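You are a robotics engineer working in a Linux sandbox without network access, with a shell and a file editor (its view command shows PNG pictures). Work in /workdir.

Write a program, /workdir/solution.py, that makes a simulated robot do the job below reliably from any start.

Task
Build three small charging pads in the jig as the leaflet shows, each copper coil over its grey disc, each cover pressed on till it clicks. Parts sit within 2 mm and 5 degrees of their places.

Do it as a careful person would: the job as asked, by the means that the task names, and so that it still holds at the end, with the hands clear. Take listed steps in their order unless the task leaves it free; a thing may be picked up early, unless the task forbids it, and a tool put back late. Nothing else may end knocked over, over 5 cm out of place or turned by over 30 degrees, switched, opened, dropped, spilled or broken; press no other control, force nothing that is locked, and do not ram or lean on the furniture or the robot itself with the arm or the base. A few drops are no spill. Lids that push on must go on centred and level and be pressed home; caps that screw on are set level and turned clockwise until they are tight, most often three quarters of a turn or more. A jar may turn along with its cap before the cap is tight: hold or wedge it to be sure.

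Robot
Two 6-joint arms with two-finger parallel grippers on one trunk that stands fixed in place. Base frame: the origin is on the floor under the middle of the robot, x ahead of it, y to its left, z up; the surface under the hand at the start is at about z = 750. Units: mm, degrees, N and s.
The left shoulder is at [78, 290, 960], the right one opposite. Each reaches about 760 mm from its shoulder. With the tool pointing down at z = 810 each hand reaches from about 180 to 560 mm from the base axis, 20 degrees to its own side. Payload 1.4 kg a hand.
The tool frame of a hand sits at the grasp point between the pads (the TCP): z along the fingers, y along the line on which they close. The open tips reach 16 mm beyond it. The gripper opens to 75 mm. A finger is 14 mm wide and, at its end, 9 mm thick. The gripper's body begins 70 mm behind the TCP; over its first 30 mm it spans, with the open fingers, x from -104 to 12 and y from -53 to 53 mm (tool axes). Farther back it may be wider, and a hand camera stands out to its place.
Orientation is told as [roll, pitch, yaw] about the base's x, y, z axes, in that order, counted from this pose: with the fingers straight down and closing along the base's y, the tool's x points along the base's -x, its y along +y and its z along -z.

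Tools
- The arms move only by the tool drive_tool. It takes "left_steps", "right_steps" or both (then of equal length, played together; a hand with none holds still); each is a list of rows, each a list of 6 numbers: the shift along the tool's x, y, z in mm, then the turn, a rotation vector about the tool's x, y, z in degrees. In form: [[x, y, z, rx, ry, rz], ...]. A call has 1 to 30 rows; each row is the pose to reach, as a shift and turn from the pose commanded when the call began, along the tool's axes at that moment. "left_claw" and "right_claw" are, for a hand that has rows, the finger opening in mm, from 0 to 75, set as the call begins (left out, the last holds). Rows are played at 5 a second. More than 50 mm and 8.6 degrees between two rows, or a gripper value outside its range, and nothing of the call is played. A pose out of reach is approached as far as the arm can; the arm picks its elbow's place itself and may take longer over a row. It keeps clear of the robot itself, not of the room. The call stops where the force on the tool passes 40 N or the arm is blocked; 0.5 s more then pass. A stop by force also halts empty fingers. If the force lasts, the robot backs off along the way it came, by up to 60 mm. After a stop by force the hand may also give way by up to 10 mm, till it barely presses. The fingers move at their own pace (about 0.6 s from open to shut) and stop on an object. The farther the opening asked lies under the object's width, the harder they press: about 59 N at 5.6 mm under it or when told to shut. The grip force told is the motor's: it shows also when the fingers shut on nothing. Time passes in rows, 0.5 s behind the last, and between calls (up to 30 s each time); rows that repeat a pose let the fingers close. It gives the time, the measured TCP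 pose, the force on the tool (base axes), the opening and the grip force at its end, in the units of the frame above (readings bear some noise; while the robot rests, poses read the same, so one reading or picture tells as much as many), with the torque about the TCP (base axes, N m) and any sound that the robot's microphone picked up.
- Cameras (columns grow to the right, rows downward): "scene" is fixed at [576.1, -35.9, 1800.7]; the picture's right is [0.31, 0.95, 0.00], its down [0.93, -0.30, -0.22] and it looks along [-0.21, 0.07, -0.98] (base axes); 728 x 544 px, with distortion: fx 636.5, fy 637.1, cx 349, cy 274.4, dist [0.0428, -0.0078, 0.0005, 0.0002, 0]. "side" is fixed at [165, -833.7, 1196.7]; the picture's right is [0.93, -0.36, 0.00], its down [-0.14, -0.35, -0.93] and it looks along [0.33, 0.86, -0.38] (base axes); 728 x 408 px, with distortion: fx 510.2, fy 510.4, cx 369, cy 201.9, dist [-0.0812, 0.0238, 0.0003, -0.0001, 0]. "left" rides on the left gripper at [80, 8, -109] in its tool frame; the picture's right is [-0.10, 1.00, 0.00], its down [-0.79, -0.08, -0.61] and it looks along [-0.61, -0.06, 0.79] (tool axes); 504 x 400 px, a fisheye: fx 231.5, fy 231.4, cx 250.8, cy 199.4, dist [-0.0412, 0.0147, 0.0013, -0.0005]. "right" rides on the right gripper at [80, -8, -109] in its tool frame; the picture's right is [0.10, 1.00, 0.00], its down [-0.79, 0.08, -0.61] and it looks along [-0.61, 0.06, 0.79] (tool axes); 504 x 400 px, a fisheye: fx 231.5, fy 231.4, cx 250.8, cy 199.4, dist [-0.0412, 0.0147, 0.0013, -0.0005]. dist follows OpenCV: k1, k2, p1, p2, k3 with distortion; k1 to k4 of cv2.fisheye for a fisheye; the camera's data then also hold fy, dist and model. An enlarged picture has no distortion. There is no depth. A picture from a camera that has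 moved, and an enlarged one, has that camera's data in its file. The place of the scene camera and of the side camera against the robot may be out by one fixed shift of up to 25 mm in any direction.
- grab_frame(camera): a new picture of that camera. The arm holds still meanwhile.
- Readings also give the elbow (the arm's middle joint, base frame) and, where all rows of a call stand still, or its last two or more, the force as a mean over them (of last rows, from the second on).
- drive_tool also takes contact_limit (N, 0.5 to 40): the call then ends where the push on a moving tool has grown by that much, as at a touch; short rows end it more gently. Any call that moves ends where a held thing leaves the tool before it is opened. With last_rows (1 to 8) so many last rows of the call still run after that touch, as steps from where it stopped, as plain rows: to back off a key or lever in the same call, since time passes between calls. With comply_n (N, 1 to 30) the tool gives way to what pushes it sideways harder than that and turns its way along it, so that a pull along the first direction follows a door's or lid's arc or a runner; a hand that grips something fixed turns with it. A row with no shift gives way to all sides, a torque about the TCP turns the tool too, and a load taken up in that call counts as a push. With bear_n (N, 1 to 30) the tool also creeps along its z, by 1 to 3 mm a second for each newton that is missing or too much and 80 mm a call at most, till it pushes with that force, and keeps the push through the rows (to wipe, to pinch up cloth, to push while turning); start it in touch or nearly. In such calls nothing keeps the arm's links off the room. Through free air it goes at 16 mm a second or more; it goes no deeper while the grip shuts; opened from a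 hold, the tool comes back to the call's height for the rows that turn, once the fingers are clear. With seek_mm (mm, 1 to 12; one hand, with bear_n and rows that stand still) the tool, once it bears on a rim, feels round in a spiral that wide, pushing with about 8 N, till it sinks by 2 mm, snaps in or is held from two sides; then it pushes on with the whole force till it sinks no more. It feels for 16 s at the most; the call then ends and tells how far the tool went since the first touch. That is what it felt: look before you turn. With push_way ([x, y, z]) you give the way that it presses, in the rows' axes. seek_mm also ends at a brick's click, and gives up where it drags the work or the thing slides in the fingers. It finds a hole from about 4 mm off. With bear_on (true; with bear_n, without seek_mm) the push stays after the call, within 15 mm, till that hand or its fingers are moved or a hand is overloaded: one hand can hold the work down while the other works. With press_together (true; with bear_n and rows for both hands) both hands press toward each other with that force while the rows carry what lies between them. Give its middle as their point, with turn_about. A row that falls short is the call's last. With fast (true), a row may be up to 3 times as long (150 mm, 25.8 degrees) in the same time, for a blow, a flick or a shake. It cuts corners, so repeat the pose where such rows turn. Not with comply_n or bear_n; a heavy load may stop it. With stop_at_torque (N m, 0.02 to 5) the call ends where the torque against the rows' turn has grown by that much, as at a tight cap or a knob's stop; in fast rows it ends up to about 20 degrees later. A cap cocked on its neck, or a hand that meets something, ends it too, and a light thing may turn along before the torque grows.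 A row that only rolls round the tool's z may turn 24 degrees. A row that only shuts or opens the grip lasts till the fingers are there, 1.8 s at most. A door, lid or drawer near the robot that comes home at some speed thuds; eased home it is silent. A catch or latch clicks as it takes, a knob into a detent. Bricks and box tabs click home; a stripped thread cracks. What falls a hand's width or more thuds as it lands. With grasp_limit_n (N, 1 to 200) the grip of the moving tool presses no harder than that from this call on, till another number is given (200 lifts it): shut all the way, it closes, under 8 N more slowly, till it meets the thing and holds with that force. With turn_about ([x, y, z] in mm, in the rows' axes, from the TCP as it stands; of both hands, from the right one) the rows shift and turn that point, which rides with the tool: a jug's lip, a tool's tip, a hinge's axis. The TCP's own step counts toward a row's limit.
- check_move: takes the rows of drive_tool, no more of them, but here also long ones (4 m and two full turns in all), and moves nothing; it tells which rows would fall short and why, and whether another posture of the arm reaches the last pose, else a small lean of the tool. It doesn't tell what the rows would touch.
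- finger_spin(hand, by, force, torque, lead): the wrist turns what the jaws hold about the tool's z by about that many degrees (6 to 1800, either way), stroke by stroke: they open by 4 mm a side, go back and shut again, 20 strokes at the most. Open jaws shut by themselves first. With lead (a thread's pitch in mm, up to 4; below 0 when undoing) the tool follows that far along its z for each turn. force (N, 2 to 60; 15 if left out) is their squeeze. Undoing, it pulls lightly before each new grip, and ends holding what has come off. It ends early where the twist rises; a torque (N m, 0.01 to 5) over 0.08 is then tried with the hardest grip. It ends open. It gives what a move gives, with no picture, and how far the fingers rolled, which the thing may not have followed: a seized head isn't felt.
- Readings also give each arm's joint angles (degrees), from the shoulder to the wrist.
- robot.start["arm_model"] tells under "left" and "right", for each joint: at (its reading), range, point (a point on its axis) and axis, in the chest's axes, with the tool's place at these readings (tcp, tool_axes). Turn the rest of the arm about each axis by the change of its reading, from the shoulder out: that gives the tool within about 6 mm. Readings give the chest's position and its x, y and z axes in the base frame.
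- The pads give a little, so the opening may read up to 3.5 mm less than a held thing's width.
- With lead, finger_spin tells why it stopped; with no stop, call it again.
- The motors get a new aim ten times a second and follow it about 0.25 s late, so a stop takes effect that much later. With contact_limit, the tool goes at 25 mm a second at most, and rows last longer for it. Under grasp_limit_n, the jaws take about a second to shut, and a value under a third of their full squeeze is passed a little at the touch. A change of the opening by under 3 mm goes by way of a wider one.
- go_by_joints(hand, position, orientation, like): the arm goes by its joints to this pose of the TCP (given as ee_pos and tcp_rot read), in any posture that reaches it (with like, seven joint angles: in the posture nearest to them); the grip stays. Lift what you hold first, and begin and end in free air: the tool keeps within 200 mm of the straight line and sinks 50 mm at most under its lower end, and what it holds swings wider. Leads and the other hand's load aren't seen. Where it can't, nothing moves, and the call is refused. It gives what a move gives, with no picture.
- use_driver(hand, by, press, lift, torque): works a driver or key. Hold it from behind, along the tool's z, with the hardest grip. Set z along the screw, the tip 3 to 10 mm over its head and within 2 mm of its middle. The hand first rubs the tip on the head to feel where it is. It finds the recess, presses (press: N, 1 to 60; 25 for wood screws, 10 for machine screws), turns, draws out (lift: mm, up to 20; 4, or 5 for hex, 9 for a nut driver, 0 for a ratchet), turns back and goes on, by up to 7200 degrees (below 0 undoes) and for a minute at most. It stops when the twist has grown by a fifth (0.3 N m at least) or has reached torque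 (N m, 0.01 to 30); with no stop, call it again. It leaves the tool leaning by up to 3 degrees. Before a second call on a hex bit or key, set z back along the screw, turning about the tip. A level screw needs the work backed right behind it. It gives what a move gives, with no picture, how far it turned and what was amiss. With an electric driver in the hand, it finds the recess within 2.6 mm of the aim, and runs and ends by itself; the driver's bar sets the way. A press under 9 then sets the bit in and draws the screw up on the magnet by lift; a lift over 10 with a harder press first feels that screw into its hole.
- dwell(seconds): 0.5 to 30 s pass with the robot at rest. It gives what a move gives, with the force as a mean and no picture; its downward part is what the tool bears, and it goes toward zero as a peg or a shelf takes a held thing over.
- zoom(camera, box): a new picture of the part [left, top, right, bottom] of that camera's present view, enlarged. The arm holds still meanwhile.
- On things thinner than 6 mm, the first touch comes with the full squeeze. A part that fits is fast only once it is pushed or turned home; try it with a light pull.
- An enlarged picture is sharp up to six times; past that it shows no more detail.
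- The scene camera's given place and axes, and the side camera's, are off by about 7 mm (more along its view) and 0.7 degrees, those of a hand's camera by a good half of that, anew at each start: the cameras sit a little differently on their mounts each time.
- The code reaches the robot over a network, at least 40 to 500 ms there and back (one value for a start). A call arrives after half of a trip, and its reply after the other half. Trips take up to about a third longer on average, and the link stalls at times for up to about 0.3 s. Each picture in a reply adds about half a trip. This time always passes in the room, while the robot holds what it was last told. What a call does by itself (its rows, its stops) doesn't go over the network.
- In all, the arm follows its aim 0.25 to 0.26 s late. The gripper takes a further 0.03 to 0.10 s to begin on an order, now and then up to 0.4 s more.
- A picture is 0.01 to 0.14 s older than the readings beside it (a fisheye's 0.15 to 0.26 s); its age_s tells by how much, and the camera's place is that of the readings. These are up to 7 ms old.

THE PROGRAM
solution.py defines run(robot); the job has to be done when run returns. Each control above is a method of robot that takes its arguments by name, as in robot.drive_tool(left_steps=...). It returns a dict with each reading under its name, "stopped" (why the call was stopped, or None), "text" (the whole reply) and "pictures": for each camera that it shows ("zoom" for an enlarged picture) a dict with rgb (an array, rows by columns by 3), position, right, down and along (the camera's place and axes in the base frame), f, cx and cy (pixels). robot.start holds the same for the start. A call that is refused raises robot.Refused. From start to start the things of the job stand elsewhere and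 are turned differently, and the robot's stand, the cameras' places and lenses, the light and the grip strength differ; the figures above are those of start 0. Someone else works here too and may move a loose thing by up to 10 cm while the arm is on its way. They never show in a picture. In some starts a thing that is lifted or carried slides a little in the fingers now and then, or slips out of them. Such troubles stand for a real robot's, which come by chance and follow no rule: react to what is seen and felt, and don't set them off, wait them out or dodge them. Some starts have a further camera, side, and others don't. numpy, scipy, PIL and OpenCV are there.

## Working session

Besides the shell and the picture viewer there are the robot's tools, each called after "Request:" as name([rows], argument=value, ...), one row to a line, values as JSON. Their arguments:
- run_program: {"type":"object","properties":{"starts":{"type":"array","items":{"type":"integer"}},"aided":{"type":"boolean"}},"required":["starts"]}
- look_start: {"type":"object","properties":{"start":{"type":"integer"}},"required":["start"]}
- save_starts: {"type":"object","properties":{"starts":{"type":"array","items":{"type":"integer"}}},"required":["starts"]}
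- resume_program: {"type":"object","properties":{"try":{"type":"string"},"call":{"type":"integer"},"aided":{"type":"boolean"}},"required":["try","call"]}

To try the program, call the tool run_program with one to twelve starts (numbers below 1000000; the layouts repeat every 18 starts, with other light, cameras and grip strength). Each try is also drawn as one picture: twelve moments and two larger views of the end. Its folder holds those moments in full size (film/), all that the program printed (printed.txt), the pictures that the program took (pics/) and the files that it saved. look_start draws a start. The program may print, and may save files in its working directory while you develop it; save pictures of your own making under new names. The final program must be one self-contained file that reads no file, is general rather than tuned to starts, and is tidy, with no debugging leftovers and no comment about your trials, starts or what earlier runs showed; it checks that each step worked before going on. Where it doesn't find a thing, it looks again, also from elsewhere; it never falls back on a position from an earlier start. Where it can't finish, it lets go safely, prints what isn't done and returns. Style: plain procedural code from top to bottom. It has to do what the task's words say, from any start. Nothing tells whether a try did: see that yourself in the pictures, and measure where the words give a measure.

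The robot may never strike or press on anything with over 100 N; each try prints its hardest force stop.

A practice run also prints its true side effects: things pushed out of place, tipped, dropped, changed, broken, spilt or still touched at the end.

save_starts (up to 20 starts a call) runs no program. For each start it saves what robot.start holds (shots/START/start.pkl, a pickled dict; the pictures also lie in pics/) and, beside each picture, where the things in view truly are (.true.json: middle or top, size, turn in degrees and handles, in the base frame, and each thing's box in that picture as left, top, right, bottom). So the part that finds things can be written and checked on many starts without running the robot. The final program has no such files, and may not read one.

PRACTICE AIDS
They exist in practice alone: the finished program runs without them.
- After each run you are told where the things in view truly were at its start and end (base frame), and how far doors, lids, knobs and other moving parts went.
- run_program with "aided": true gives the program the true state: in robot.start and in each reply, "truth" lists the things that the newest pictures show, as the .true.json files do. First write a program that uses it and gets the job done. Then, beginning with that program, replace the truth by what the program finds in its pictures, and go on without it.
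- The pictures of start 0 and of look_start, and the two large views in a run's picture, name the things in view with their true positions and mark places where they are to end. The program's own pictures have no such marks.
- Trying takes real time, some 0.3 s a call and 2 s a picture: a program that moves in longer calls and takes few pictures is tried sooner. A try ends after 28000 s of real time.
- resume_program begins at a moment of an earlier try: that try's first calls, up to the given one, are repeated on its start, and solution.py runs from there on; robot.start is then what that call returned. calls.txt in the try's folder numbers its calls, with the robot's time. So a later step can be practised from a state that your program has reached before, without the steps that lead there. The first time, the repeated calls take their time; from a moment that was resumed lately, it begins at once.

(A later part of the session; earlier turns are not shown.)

```bash
cd /workdir; ls dev runs | head -150; wc -l dev/p*.py
```

```text
dev:
an1.py
an2.py
an3.py
an4.py
an5.py
base.py
big.py
build.sh
bund.py
cal.json
cal.py
dbg.py
ed.py
eng.py
g1.py
g2.py
g3.py
g4.py
g5.py
geo.py
kin.py
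lg.sh
p1_geo.py
p2_vis.py
p3_020.txt
p3_arm.py
p3_old.txt
p4_020.txt
p4_job.py
p4_old.txt
plot.py
rect.py
show.py
sm.sh
sol_026.txt
t_elbow.py
t_far.py
t_grip.py
t_held.py
t_hook.py
t_j2.py
t_j3.py
t_joint.py
t_lost.py
t_plan.py
t_show.py
t_stat.py
t_stray.py
t_survey.py
t_tip.py
t_two.py
t_ver.py
top.pkl
x1.py
x2.py
x3.py
x4.py

runs:
002_start8
003_start0
004_start0
005_start0
005_start4
005_start6
006_start0
007_start0
007_start4
008_start4
009_start4
010_start4
011_start4
012_start4
013_start4
014_start4
015_start4
016_start4
017_start4
018_start0
018_start6
018_start9
019_start1
019_start13
019_start14
019_start3
019_start6
019_start7
020_start0
020_start13
020_start16
020_start2
020_start3
020_start9
021_start0
021_start19
021_start2
021_start21
021_start25
021_start26
021_start3
021_start32
021_start4
021_start9
022_start3
023_start1
023_start14
023_start3
024_start1
024_start14
024_start3
025_start14
025_start3
026_start37
026_start39
026_start40
026_start43
026_start49
026_start50
027_start0
027_start5
027_start8
028_start36
028_start38
028_start41
028_start42
028_start44
028_start45
028_start46
028_start47
028_start48
028_start51
028_start52
028_start53
  269 dev/p1_geo.py
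  361 dev/p2_vis.py
  484 dev/p3_arm.py
  545 dev/p4_job.py
   10 dev/plot.py
 1669 total
```

```bash
cd /workdir; cat dev/p4_job.py
```

```text
# ---------------------------------------------------------------- choosing a grip
# A hold tells where the pads meet a part (x, z), how wide it is there, and how high the fingertips end.
# A seat is a body and the place on it where a part is to lie.

HOLDS = {
    'shell': dict(x=0, z=1.2, width=56, tips=-4.5),
    'disc': dict(x=0, z=1, width=45, tips=-2.4),
    'coil': dict(x=0, z=0.9, width=40, tips=-1.9),
    'board': dict(x=0, z=0.8, width=44, tips=-2.2),
    'cover': dict(x=0, z=5.5, width=56, tips=1.5),
}
POST_HOLD = dict(x=POST_X, z=7, width=8.7, tips=FLOOR)
HIGH_HOLD = dict(x=0, z=7, width=56, tips=4.4)
GRIP_FORCE, OPENING = 22, 14
# How far above its seat a part first meets what guides it, and the height at which it must be centred on it.
ENTRY = {'shell': (4.7, 2.7), 'disc': (6.0, 4.5), 'coil': (4.0, 2.6), 'board': (5.4, 4.0), 'cover': (2.4, 1.0)}
# Points on the end of a finger, and the far corners of the gripper's body.
FINGER_END = np.array([(x, y, z) for z, back in ((17.2, -8), (12, -10), (4, -15), (-10, -24))
                       for x in np.linspace(back, 8, 5) for y in (0, 4.5, 9)])
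KNUCKLES = [(-104, -53, -70), (-104, 53, -70)]


def place(seat):
    return seat[0]['T'] @ seat[1]


def seat_of(cell, kind, k):
    if kind == 'shell':
        return cell['jig'], flat(0, NESTS[k], 0.1)
    x, z = dict(disc=(POST_X, FLOOR), coil=(POST_X, FLOOR + 2), board=(PINS_X, FLOOR), cover=(0, 2.3))[kind]
    return cell['pads'][k]['shell'], flat(x, 0, z)


def free_seats(cell, part):
    """Where else the part can rest: the empty places of its tray and, for a shell, the empty nests."""
    seats = [(part['tray'], slot) for kind, slot in part['tray']['slots'] if kind == part['kind']]
    seats += [seat_of(cell, 'shell', k) for k in range(3) if part['kind'] == 'shell']
    free = apart_from_others(cell, part)
    return [seat for seat in seats if free(place(seat))]


def grip_pose(hold, pitch, skew):
    """The tool's pose in the part's frame, leaning forward by pitch and turned by skew."""
    R = turn((0, 0, skew)) @ turn((0, -pitch, 0)) @ POINTING_DOWN
    pad = np.array([1 + np.clip(pitch / 4, -3, 3), 0, 0])
    pad[2] = (hold['z'] + ((FINGERTIP - pad) @ R[2]).min() - hold['tips']) / R[2, 2]
    return pose(np.array([hold['x'], 0, hold['z']]) - R @ pad, R)


def is_stray(part):
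    """Whether the part lies off any seat, so that its height and tilt are open."""
    return bool(part['sigma'][2] > 0)


def like_turns(arm, kind, T, most):
    """Turns of a part at T that make no difference to it; a round one is turned to suit the arm."""
    if kind in ROUND:
        way = T[:2, 3] - arm['points'][0, :2]
        outward = np.degrees(np.arctan2(way[1], way[0]))
        return [flat(0, 0, 0, np.clip(outward, -limit, limit) - yaw_of(T)) for limit in most]
    return [np.eye(4)] + [flat(0, 0, 0, 180)] * (kind == 'cover')


def has_room(cell, arm, T):
    """Whether the hand at T is clear of the robot's trunk and of the leaflet behind the peg board."""
    back = apply(nudged(T, -arm_error(arm, arm['q'])), (60, 0, -150))
    x, y, z = apply(inv(cell['peg board']['T']) @ T, KNUCKLES).T
    return T[2, 2] < -0.79 and (back[0] > 195 or abs(back[1]) > 280) and ((x < 84 + 0.58 * z) | (np.abs(y) > 235)).all()


def strain(cell, arm, T):
    """A cost for the tool pose T that grows as the elbow straightens, since the arm then lands less exactly."""
    if np.linalg.norm(apply(T, (-45, 0, -240))[:2] - arm['points'][0, :2]) > 580 or not has_room(cell, arm, T):
        return np.inf
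    q, short = posture(arm, raised(T, 12))
    return (max(0, 60 - q[2]) / 6.5) ** 3 if short < 0.5 and q[2] > LEAST_ELBOW + 4 else np.inf


def blocked(cell, part, T, width):
    """How far the fingers at T would have to rise to close on the part without meeting anything else."""
    P = apply(T, np.vstack([(FINGER_END + (0, w / 2, 0)) * (1, s, 1) for s in (1, -1) for w in width + np.linspace(0, OPENING, 3)]))
    rise = TABLE - P[:, 2].min()
    for b in cell['bodies']:
        if b is not part and not b.get('lost') and ('slots' in b or np.linalg.norm((b['T'] - T)[:2, 3]) < 100):
            Q = apply(inv(b['T']), P)
            for planes in b['model']['bulk']:
                over = (Q[:, :2] @ planes[:-2, :2].T < planes[:-2, 3] + planes[:-2, 2] * planes[-2, 3]).all(1)
                rise = max([rise, *(planes[-1, 3] - Q[over, 2])])
    return rise


def holds_for(kind, stray, rough):
    """The ways to hold a part, as (hold, skew, extra cost); a stray one may be taken off its middle.

    rough allows a shell to be taken by its post, which reaches farther but only does for carrying.
    """
    holds = [(HOLDS[kind], 0, 0)]
    if stray and kind == 'cover':
        holds += [(dict(HIGH_HOLD, x=x), 0, 2 + abs(x) / 3) for x in (0, -20, 20)]
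    if stray and kind in ('shell', 'board'):
        holds += [(dict(HOLDS[kind], x=x), 0, 4) for x in ((-8, 8) if kind == 'shell' else (-4, 4))]
    if rough and kind == 'shell':
        holds += [(POST_HOLD, skew, 15) for skew in (90, -90) + (0, 180) * stray]
    return holds


def plan(cell, part, target=None, rough=False):
    """The easiest grip with which one arm both takes the part and reaches the pose target, or None."""
    kind, stray, options = part['kind'], is_stray(part), []
    for (hold, skew, extra), pitch, arm in itertools.product(holds_for(kind, stray, rough), range(-10 * stray, 36, 5), cell['arms']):
        G, turns = grip_pose(hold, pitch, skew), like_turns(arm, kind, part['T'], [35])
        if stray and kind in ROUND:
            turns = [flat(0, 0, 0, yaw - yaw_of(part['T'])) for yaw in range(-105, 106, 15)]
        for S in turns:
            T = part['T'] @ S @ G
            cost = abs(pitch) + extra + np.linalg.norm(T[:2, 3] - arm['points'][0, :2]) / 100
            cost += sum(10 for other in part.get('missed', ()) if (np.abs(gap(T, other)) < (3, 3, 9, 12, 12, 12)).all())
            if stray and has_room(cell, arm, T):
                rise = blocked(cell, part, raised(T, max(0.3, -hold['tips'])), hold['width'])
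                cost += 12 * max(0, rise - 0.7) + 0.5 * tilt_of(T @ pose(R=POINTING_DOWN)) + abs(tool_angles(T)[2]) / 30
            options.append(dict(cost=cost, arm=arm, hold=hold, G=G, turn=S, seat_turn=np.eye(4)))
            options[-1]['lean'] = (pitch, skew, hold['x'], hold['tips'])  #D
    best = dict(cost=np.inf)
    for way in sorted(options, key=lambda o: o['cost']):
        arm = way['arm']
        if way['cost'] < best['cost']:
            way['strain'] = strain(cell, arm, part['T'] @ way['turn'] @ way['G'])
            way['cost'] += way['strain']
        if way['cost'] < best['cost'] and target is not None:
            ends = [(strain(cell, arm, target @ S @ way['G']) + k, S) for k, S in enumerate(like_turns(arm, kind, target, [0, 30]))]
            extra, way['seat_turn'] = min(ends, key=lambda end: end[0])
            way['cost'] += extra
        best = min(best, way, key=lambda o: o['cost'])
    return best if best['cost'] < np.inf else None


# ---------------------------------------------------------------- taking and setting down

def servo(cell, arm, goal, tolerance, hover=0, tries=8):
    """Moves and looks till the hand is within tolerance of goal(), as miss counts it."""
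    held = arm['holds']
    for attempt in range(tries + 1):
        error = miss(arm, arm['q'], goal(), hover)
        print('  servo', error)  #D
        if (np.abs(error) < np.array(tolerance) * (1 + 0.1 * attempt)).all():
            return True
        if attempt == tries or not adjust(cell, arm, goal(), tolerance, hover) or not look(cell, arm) or arm['holds'] is not held:
            return False


def draw_up(cell, arm):
    move(cell, arm, raised(hand_pose(arm), 25), step=5)


def let_go(cell, arm):
    """Opens the fingers a little and draws the hand up."""
    if arm['holds']:
        arm['holds']['T'], arm['holds'] = hand_pose(arm) @ arm['grip'], None
    follow(cell, arm, [arm['q']])
    set_claw(cell, arm, arm['width'] + 7)
    draw_up(cell, arm)


def pick(cell, part, way):
    """Takes the part and lifts it clear; tells whether it is in the fingers."""
    arm, hold, stray = way['arm'], way['hold'], is_stray(part)
    part['T'] = part['T'] @ way['turn']

    def goal(height=0):
        return raised(part['T'] @ way['G'], height)

    def in_sight():
        return part['match'] > 0.28

    opening = hold['width'] + OPENING
    travel(cell, arm, goal(55), opening)
    if not (look(cell, arm, 4, (part, (3, 3, stray, 2 * stray, 2 * stray, 3)), close=False) and in_sight()):
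        part['lost'] = True
        return False
    if strain(cell, arm, goal()) > way['strain'] + 25:
        print('NOTE farther than planned')  #D
        return False
    feel = stray and hold['tips'] < 0 or hold is POST_HOLD
    hover = feel * (1.5 + max(0, -hold['tips']))
    if not (move(cell, arm, goal(16), step=12) and look(cell, arm, 1.5) and in_sight()
            and servo(cell, arm, lambda: goal(16), (4, 3, 5, 3, 3, 4)) and in_sight()
            and servo(cell, arm, lambda: goal(hover), (1.5, 1.0, 0.7 + 0.5 * (feel or stray), 0.8, 2, 2)) and in_sight()):
        part['missed'] = part.get('missed', []) + [goal()]
        draw_up(cell, arm)
        jump(cell, arm, arm['q'])
        return False
    if feel:
        backed = hold is POST_HOLD or blocked(cell, part, goal(), hold['width']) > -hold['tips'] - 1.5
        print('  feel', backed)  #D
        move(cell, arm, goal(-3 * backed), push=True)
    set_claw(cell, arm, 0, grasp_limit_n=GRIP_FORCE)
    print('  closed', arm['width'])  #D
    if not -4 < arm['width'] - hold['width'] < 2:
        part['missed'] = part.get('missed', []) + [goal()]
        set_claw(cell, arm, opening)
        draw_up(cell, arm)
        return False
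    grip = inv(hand_pose(arm)) @ part['T']
    grip[1, 3] -= apply(grip, (hold['x'], 0, hold['z']))[1]
    arm.update({'holds': part, 'grip': grip, 'grip match': 1.0, 'slip width': hold['width'] - 5.5})
    part['stocked'] = False
    draw_up(cell, arm)
    if arm['holds']:
        look(cell, arm, 1.5)
    print('  grip vs plan', gap(inv(way['G']), arm['grip']), 'width', arm['width'], 'tips %.2f' % tip_depth(arm))  #D
    return arm['holds'] is part


def tip_depth(arm):
    """How far the fingertips reach below the part in the hand."""
    tips = [FINGERTIP + (0, s * arm['width'] / 2, 0) for s in (1, -1)]
    return -apply(inv(arm['grip']), np.vstack(tips))[:, 2].min()


def seat_grip(cell, arm, target, G):
    """The tool's pose that sets the held part on the pose target, as level as the arm's reach allows."""
    for share in np.linspace(0, 1, 6):
        slant = share * turn_vector(G[:3, :3] @ arm['grip'][:3, :3])
        T = target @ pose(R=turn(slant)) @ inv(arm['grip'])
        if has_room(cell, arm, T) and posture(arm, raised(T, 8))[1] < 1:
            break
    return T


def insert(cell, arm, target, G, slack):
    """Carries the held part over target() and lowers it onto its guide; tells whether it has gone in.

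    slack widens the tolerances for a place that has no guide. A cover that has clicked goes in like its shell.
    """
    kind, snaps = 'shell' if arm['holds'].get('clicked') else arm['holds']['kind'], cell['snaps']
    entry, mouth = ENTRY[kind]
    tolerance = np.minimum(np.array([0.55, 0.55, 1.5, 1.2, 1.5, 0.8]) * slack, 2)

    def goal(height=0):
        return raised(seat_grip(cell, arm, target(), G), height)

    def offset():
        return gap(target(), hand_pose(arm) @ arm['grip'])

    def seen(degrees=0):
        return arm['holds'] and look(cell, arm, degrees)

    if not (travel(cell, arm, goal(45)) and seen(4) and move(cell, arm, goal(entry + 10), step=12) and seen(1.5)):
        return False
    for attempt in range(5):
        centred = servo(cell, arm, lambda: goal(mouth), tolerance, entry + 3.5 - mouth)
        if not arm['holds']:
            return False
        lowest = 0 if kind in ('shell', 'cover') else max(0, tip_depth(arm))
        for depth in (2, 7) if centred else ():
            if depth == 2:
                swing(cell, arm, lowest - depth - offset()[2], push=True)
            else:
                adjust(cell, arm, goal(lowest - depth), tolerance, push=True)
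            if cell['snaps'] > snaps or not seen():
                return cell['snaps'] > snaps
            aside, height = np.hypot(*offset()[:2]) / slack, offset()[2]
            print('  down', depth, offset(), 'lowest %.2f' % lowest, arm['force'])  #D
            home = 2 if kind == 'cover' and depth > 2 else max(lowest + 0.8, mouth - 1, slack / 2)
            if cell['snaps'] > snaps or aside < 1.4 and height < home:
                return True
            if aside > 2.5:
                break
        if centred and aside < 1 and height < mouth + 0.5 * slack and attempt > 0:
            return True
        swing(cell, arm, entry + 3.5 - offset()[2])
        if cell['snaps'] > snaps and arm['holds']:
            return swing(cell, arm, -2 - offset()[2], push=True)
        if not seen():
            return False
    return False


def carry(cell, part, seat, way):
    """Takes the part, sets it on the seat, lets go and looks how it lies."""
    arm, slack, snaps = way['arm'], 3 if seat[0] is part['tray'] else 1, cell['snaps']

    def target():
        return place(seat) @ way['seat_turn']

    print('==', part['kind'], part['T'][:3, 3], 'to', place(seat)[:2, 3], arm['name'], way['lean'], '%.0f' % way['cost'], cell['time'])  #D
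    if not wake(cell, arm):
        return
    if pick(cell, part, way):
        TEST_DROP(cell, arm, target())  #D
        seated = any(cell['snaps'] > snaps or arm['holds'] and insert(cell, arm, target, way['G'], slack) for _ in range(2))
        if arm['holds'] and not seated:
            print('NOTE not seated')  #D
            travel(cell, arm, raised(seat_grip(cell, arm, target(), way['G']), 20))
            move(cell, arm, seat_grip(cell, arm, target(), way['G']), step=3, push=True)
        if arm['holds']:
            let_go(cell, arm)
    if not part.get('lost'):
        inspect(cell, arm, part, 10)


def TEST_DROP(cell, arm, target):  #D
    part = arm['holds']  #D
    rng = cell.setdefault('rng', np.random.default_rng(int(abs(cell['jig']['T'][0, 3]) * 1000)))  #D
    kinds = [k for xy, k in DROPS.items() if np.linalg.norm(cell['jig']['T'][:2, 3] - xy - cell['shift']) < 4]  #D
    if not part.get('dropped') and kinds and part['kind'] in kinds[0]:  #D
        part['dropped'], here = True, hand_pose(arm)  #D
        d = gap(here, raised(target @ inv(arm['grip']), 45)) * rng.uniform(0.15, 1)  #D
        T = nudged(here, d); T[2, 3] = RESTING + 60  #D
        travel(cell, arm, T)  #D
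        if arm['holds']:  #D
            part.update(T=hand_pose(arm) @ arm['grip'], lost=True)  #D
            arm['holds'] = None  #D
            set_claw(cell, arm, arm['width'] + 12)  #D
            print('NOTE test drop', part['T'][:3, 3])  #D
DROPS = {}  #D


def lies_on(part, seat, slack=1):
    """Whether the part, as last inspected, lies flat on the seat; the map then takes it to be there."""
    T = place(seat)
    d, tilt = gap(T, part['T']), tilt_of(part['T'])
    twist = 0 if part['kind'] in ROUND else (d[5] + 90) % 180 - 90 if part['kind'] == 'cover' else d[5]
    print('  placed', d, 'tilt %.1f' % tilt) if np.hypot(d[0], d[1]) < 15 else 0  #D
    if (d[2] + 0.3 * tilt > 2.6 or d[2] < -4 or tilt > 5.5
            or np.hypot(d[0], d[1]) > 1.6 * slack + max(0, -d[2]) or abs(twist) > 4 * slack):
        return False
    x, y = T[:2, 3] + d[:2] * (part['kind'] != 'disc')
    part.update(T=flat(x, y, T[2, 3], yaw_of(part['T'])), sigma=np.array([0.5, 0.5, 0, 0, 0, 0.4]) * slack)
    return True


def press_cover(cell, k, cover):
    """Presses the middle of a cover with shut fingers till it clicks."""
    def goal(height):
        return place(seat_of(cell, 'cover', k)) @ pose((1, 0, 28 + height), POINTING_DOWN)

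    arm, before = cell['arms'][int(goal(0)[1, 3] < 0)], cell['snaps']
    if wake(cell, arm):
        travel(cell, arm, goal(35), 0)
        look(cell, arm, 4, close=False)
        move(cell, arm, goal(12))
        for force in (12, 28):
            if cell['snaps'] == before and look(cell, arm, 2) and servo(cell, arm, lambda: goal(6), (1.5, 1.5, 2, 2, 2, 6)):
                move(cell, arm, goal(-1), step=3, push=True)
                play(cell, arm, [arm['aim']] * 12, bear_n=force)
                print('  pressed', force, arm['force'])  #D
                play(cell, arm, [raised(arm['aim'], 15 + force)])
                jump(cell, arm, joints_for(arm, goal(18), arm['q']))
        travel(cell, arm, goal(18), 70)
        inspect(cell, arm, cover, 5)


def draw_near(cell, cover):
    """Hooks a far cover with shut fingers and slides it toward the robot, till it tips over its rail and faces the hand."""
    arm, rack = cell['arms'][int(cover['T'][1, 3] < 0)], cover['tray']

    def on_rack():
        return apply(inv(rack['T']), cover['T'][:3, 3])

    def hook(R, x, height=0):
        edge = R @ (1, -9 * np.sign(R[2, 1]), FINGERTIP[0, 2])
        return rack['T'] @ pose((x + 31, on_rack()[1], 3.2 + height) - edge, R)

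    leans = [(roll, turn((0, -roll, 0)) @ turn((0, 0, skew)) @ POINTING_DOWN) for roll in (20, 25, 30, 35) for skew in (90, -90)]
    cost, R = min(((roll + strain(cell, arm, hook(R, on_rack()[0] + 10)), R) for roll, R in leans), key=lambda o: o[0])
    print('== slide', cover['T'][:3, 3], tool_angles(pose(R=R)), cost, cell['time'])  #D

    def behind(height=0):
        return hook(R, on_rack()[0] + 10, height)

    if not (cost < np.inf and wake(cell, arm) and travel(cell, arm, behind(45), 0)):
        return
    if (look(cell, arm, 4, (cover, (3, 3, 0, 0, 0, 3)), close=False) and cover['match'] > 0.28
            and move(cell, arm, behind(16), step=12) and look(cell, arm, 1.5) and servo(cell, arm, behind, (2.5, 3, 1.3, 3, 3, 4))):
        start = on_rack()[0]
        end = round(start, -2) - 24
        for x in np.linspace(start + 10, end, 4)[1:]:
            move(cell, arm, hook(R, x), step=2.5)
            print('  pulled', tip_gap(hand_pose(arm), hook(R, x)), arm['force'])  #D
        cover['T'] = nudged(cover['T'], np.r_[(end - start) * rack['T'][:3, 0], 0, 0, 0])
        move(cell, arm, hook(R, end + 12, 14), step=3)
    draw_up(cell, arm)
    inspect(cell, arm, cover, 14, [nudged(cover['T'], np.r_[0, 0, -a / 7, -a * rack['T'][:3, 1]]) for a in (0, 13, 17, 21)])
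    print('  slid', cover['T'][:3, 3], on_rack(), yaw_of(cover['T']), tilt_of(cover['T']))  #D


# ---------------------------------------------------------------- the job

def find_again(cell, part):
    """Looks for a part that is not where it was: in the scene camera first, then with a hand from close by."""
    last, tried = flat(*part['T'][:2, 3], RESTING, yaw_of(part['T'])), []
    for reach in (150, 200, 300, 300):
        for arm in cell['arms']:
            park(cell, arm)
        top, C, free = overhead(cell['robot']), cell['scene'], apart_from_others(cell, part)
        pickle.dump((dict(top), part['kind'], last, {k: v for k, v in cell.items() if k not in ('robot', 'arms')}), open('lost%d.pkl' % cell['time'], 'wb'))  #D
        for tray in cell['bodies']:
            if 'slots' in tray and tray is not cell['jig']:
                follow_tray(top, C, tray, cell['bodies'])
        print('NOTE lost', part['kind'], last[:3, 3])  #D
        places = from_above(top, C, dict(part, T=last), free, reach) + [last]
        T = min(places, key=lambda S: sum(np.linalg.norm((S - other)[:2, 3]) < 8 for other in tried))
        tried.append(T)
        level = flat(*T[:2, 3], RESTING, yaw_of(T))
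        part.update(T=level, sigma=np.array(PART_SIGMA))
        way = plan(cell, part, rough=True)
        if way and wake(cell, way['arm']):
            travel(cell, way['arm'], raised(level @ way['turn'] @ way['G'], 40), 70)
            starts = [raised(S, z - S[2, 3]) for S in [T] + tilted(level, [12, 25]) for z in (753, 764, 775)]
            if inspect(cell, way['arm'], part, 45 if T is last else 12, starts):
                print('NOTE found', part['T'][:3, 3], 'yaw %.0f tilt %.0f' % (yaw_of(part['T']), tilt_of(part['T'])))  #D
                return True
    return False


def detour(cell, part, seat, cost):
    """A free seat by way of which the part gets to its own more easily than at this cost, and the grip to get there."""
    options = []
    for stop in free_seats(cell, part) if part['kind'] in ('shell', 'cover') else ():
        T = place(stop)
        if all(np.linalg.norm((T - other)[:2, 3]) > 20 for other in part.get('stops', []) + [part['T'], place(seat)]):
            first = plan(cell, part, T, rough=stop[0] is part['tray'])
            second = first and plan(cell, dict(part, T=T, sigma=np.array(PART_SIGMA)), place(seat))
            onward = second['cost'] if second else 200
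            if first and max(first['cost'], onward) < cost - 8:
                options.append((first['cost'] + onward, stop, first))
    return min(options, key=lambda o: o[0])[1:] if options else None


def lies_far(cell, part):
    """Whether the part is a cover that lies on its rails, too far out for a sure grip."""
    x, y, z = apply(inv(part['tray']['T']), part['T'][:3, 3])
    on_rails = part['kind'] == 'cover' and abs(x - round(x, -2)) < 20 and abs(x) < 120 and abs(y) < 30 and z > -3 and tilt_of(part['T']) < 6
    return on_rails and (plan(cell, part) or dict(strain=np.inf))['strain'] > 28


def fit_part(cell, part, k):
    """Puts a part in its place in pad k, taking it up anew where it doesn't lie flat; tells whether it does."""
    seat, snaps, cover = seat_of(cell, part['kind'], k), cell['snaps'], part['kind'] == 'cover'
    for _ in range(12):
        if cell['time'] > cell['cap']: return False  #D
        if part.get('lost') and not find_again(cell, part):
            return False
        d = gap(place(seat), part['T'])
        if cover and cell['snaps'] == snaps and np.hypot(d[0], d[1]) < 2 + max(0, -d[2]) and d[2] < 3.5:
            press_cover(cell, k, part)
            if part['lost']:
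                continue
        part['clicked'] = cell['snaps'] > snaps
        if (not cover or part['clicked'] or gap(place(seat), part['T'])[2] < 0.4) and lies_on(part, seat, 1 + 0.3 * part['clicked']):
            return True
        if is_stray(part):
            any(lies_on(part, other, 3 if other[0] is part['tray'] else 1) for other in free_seats(cell, part))
        if lies_far(cell, part):
            draw_near(cell, part)
            continue
        way = plan(cell, part, place(seat))
        other = detour(cell, part, seat, way['cost'] if way else 999) if not way or way['cost'] > 33 else None
        if other:
            carry(cell, part, *other)
            part['stops'] = part.get('stops', []) + [part['T']]
        elif way:
            carry(cell, part, seat, way)
        else:
            return False
    return False


def next_pair(cell, parts, nests):
    """The part to fit next and its nest: of the best way to share the parts out, the hardest pair within reach.

    That leaves free places for the detours that a far nest or a far part needs.
    """
    ways = [[plan(cell, part, place(seat_of(cell, part['kind'], k))) for k in nests] for part in parts]
    costs = np.array([[min(way['cost'], 70) if way else 80.0 for way in row] for row in ways], float)
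    far = costs.min(1) > 33
    costs[far] += costs.min(0)
    columns = range(len(nests))
    order = min(itertools.permutations(range(len(parts)), len(nests)), key=lambda o: (costs[o, columns] ** 2).sum())
    k = max(columns, key=lambda j: costs[order[j], j] * (not far[order[j]]))
    return order[k], nests[k]


def CHECKPOINT(cell):  #D
    pickle.dump({k: v for k, v in cell.items() if k != 'robot'} | dict(arms=[{k: v for k, v in a.items() if k != 'view'} for a in cell['arms']]), open('cp_%d.pkl' % cell['time'], 'wb'))  #D
    print('CHECKPOINT', cell['time'])  #D


def build(cell):
    """Goes through the leaflet's steps, each for all three pads."""
    for arm in cell['arms'][::-1]:
        wake(cell, arm)
    for step, kind in enumerate(HOLDS):
        parts = [b for b in cell['bodies'] if b['kind'] == kind]
        nests = [k for k, pad in enumerate(cell['pads']) if len(pad) == step]
        while nests:
            i, k = next_pair(cell, parts, nests)
            part = parts.pop(i)
            nests.remove(k)
            if fit_part(cell, part, k):
                cell['pads'][k][kind] = part
                if kind == 'shell':
                    part['nest'] = place(seat_of(cell, kind, k))
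            else: print('FAIL', kind, k)  #D
            CHECKPOINT(cell)  #D


def map_table(cell):
    """Surveys the table with the arms aside, and again with them elsewhere if a fixture is not seen."""
    for shift in ((0, 0, 0), (-70, 70, 40), (-60, -120, 60)):
        for arm in cell['arms']:
            jump(cell, arm, posture(arm, nudged(rest_pose(arm), np.r_[shift * np.array([1, arm['side'], 1]), 0, 0, 0]))[0])
            arm['parked'] = True
        cell['bodies'], cell['scene'] = survey(cell['robot'])
        if cell['bodies']:
            cell.update({b['kind']: b for b in cell['bodies'] if 'slots' in b})
            return True
    return False


def run(robot):
    cell = dict(robot=robot, arms=[make_arm(robot.start, name) for name in ('left', 'right')], pads=[{}, {}, {}], snaps=0)
    cell['loud'] = True  #D
    take_readings(cell, robot.start)
    if not map_table(cell):
        print('Nothing is built: the jig or a tray of parts is not to be seen.')
        return
    cell['cap'] = 2500  #D
    true = [t['centre'][:2] for t in (lambda t: t['things'] if isinstance(t, dict) else t)(robot.start.get('truth') or []) if t['name'] == 'circuit board']  #D
    cell['shift'] = cell['jig']['T'][:2, 3] - (np.unique(true, axis=0).mean(0) - (108, 0)) if true else 1e3  #D
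    print('shift', cell['shift'])  #D
    try:
        build(cell)
    except robot.Refused as refusal:
        print('The robot refused a call:', refusal)
    for arm in cell['arms']:
        if arm['holds']:
            swing(cell, arm, RESTING - (hand_pose(arm) @ arm['grip'])[2, 3], push=True)
            let_go(cell, arm)
        park(cell, arm)
    for k, pad in enumerate(cell['pads']):
        missing = [kind for kind in HOLDS if kind not in pad]
        print(f'Pad {k + 1} is not done, it lacks: ' + ', '.join(missing) if missing else f'Pad {k + 1} is built.')
    say([len(pad) for pad in cell['pads']], cell['snaps'], cell['time'])  #D
```

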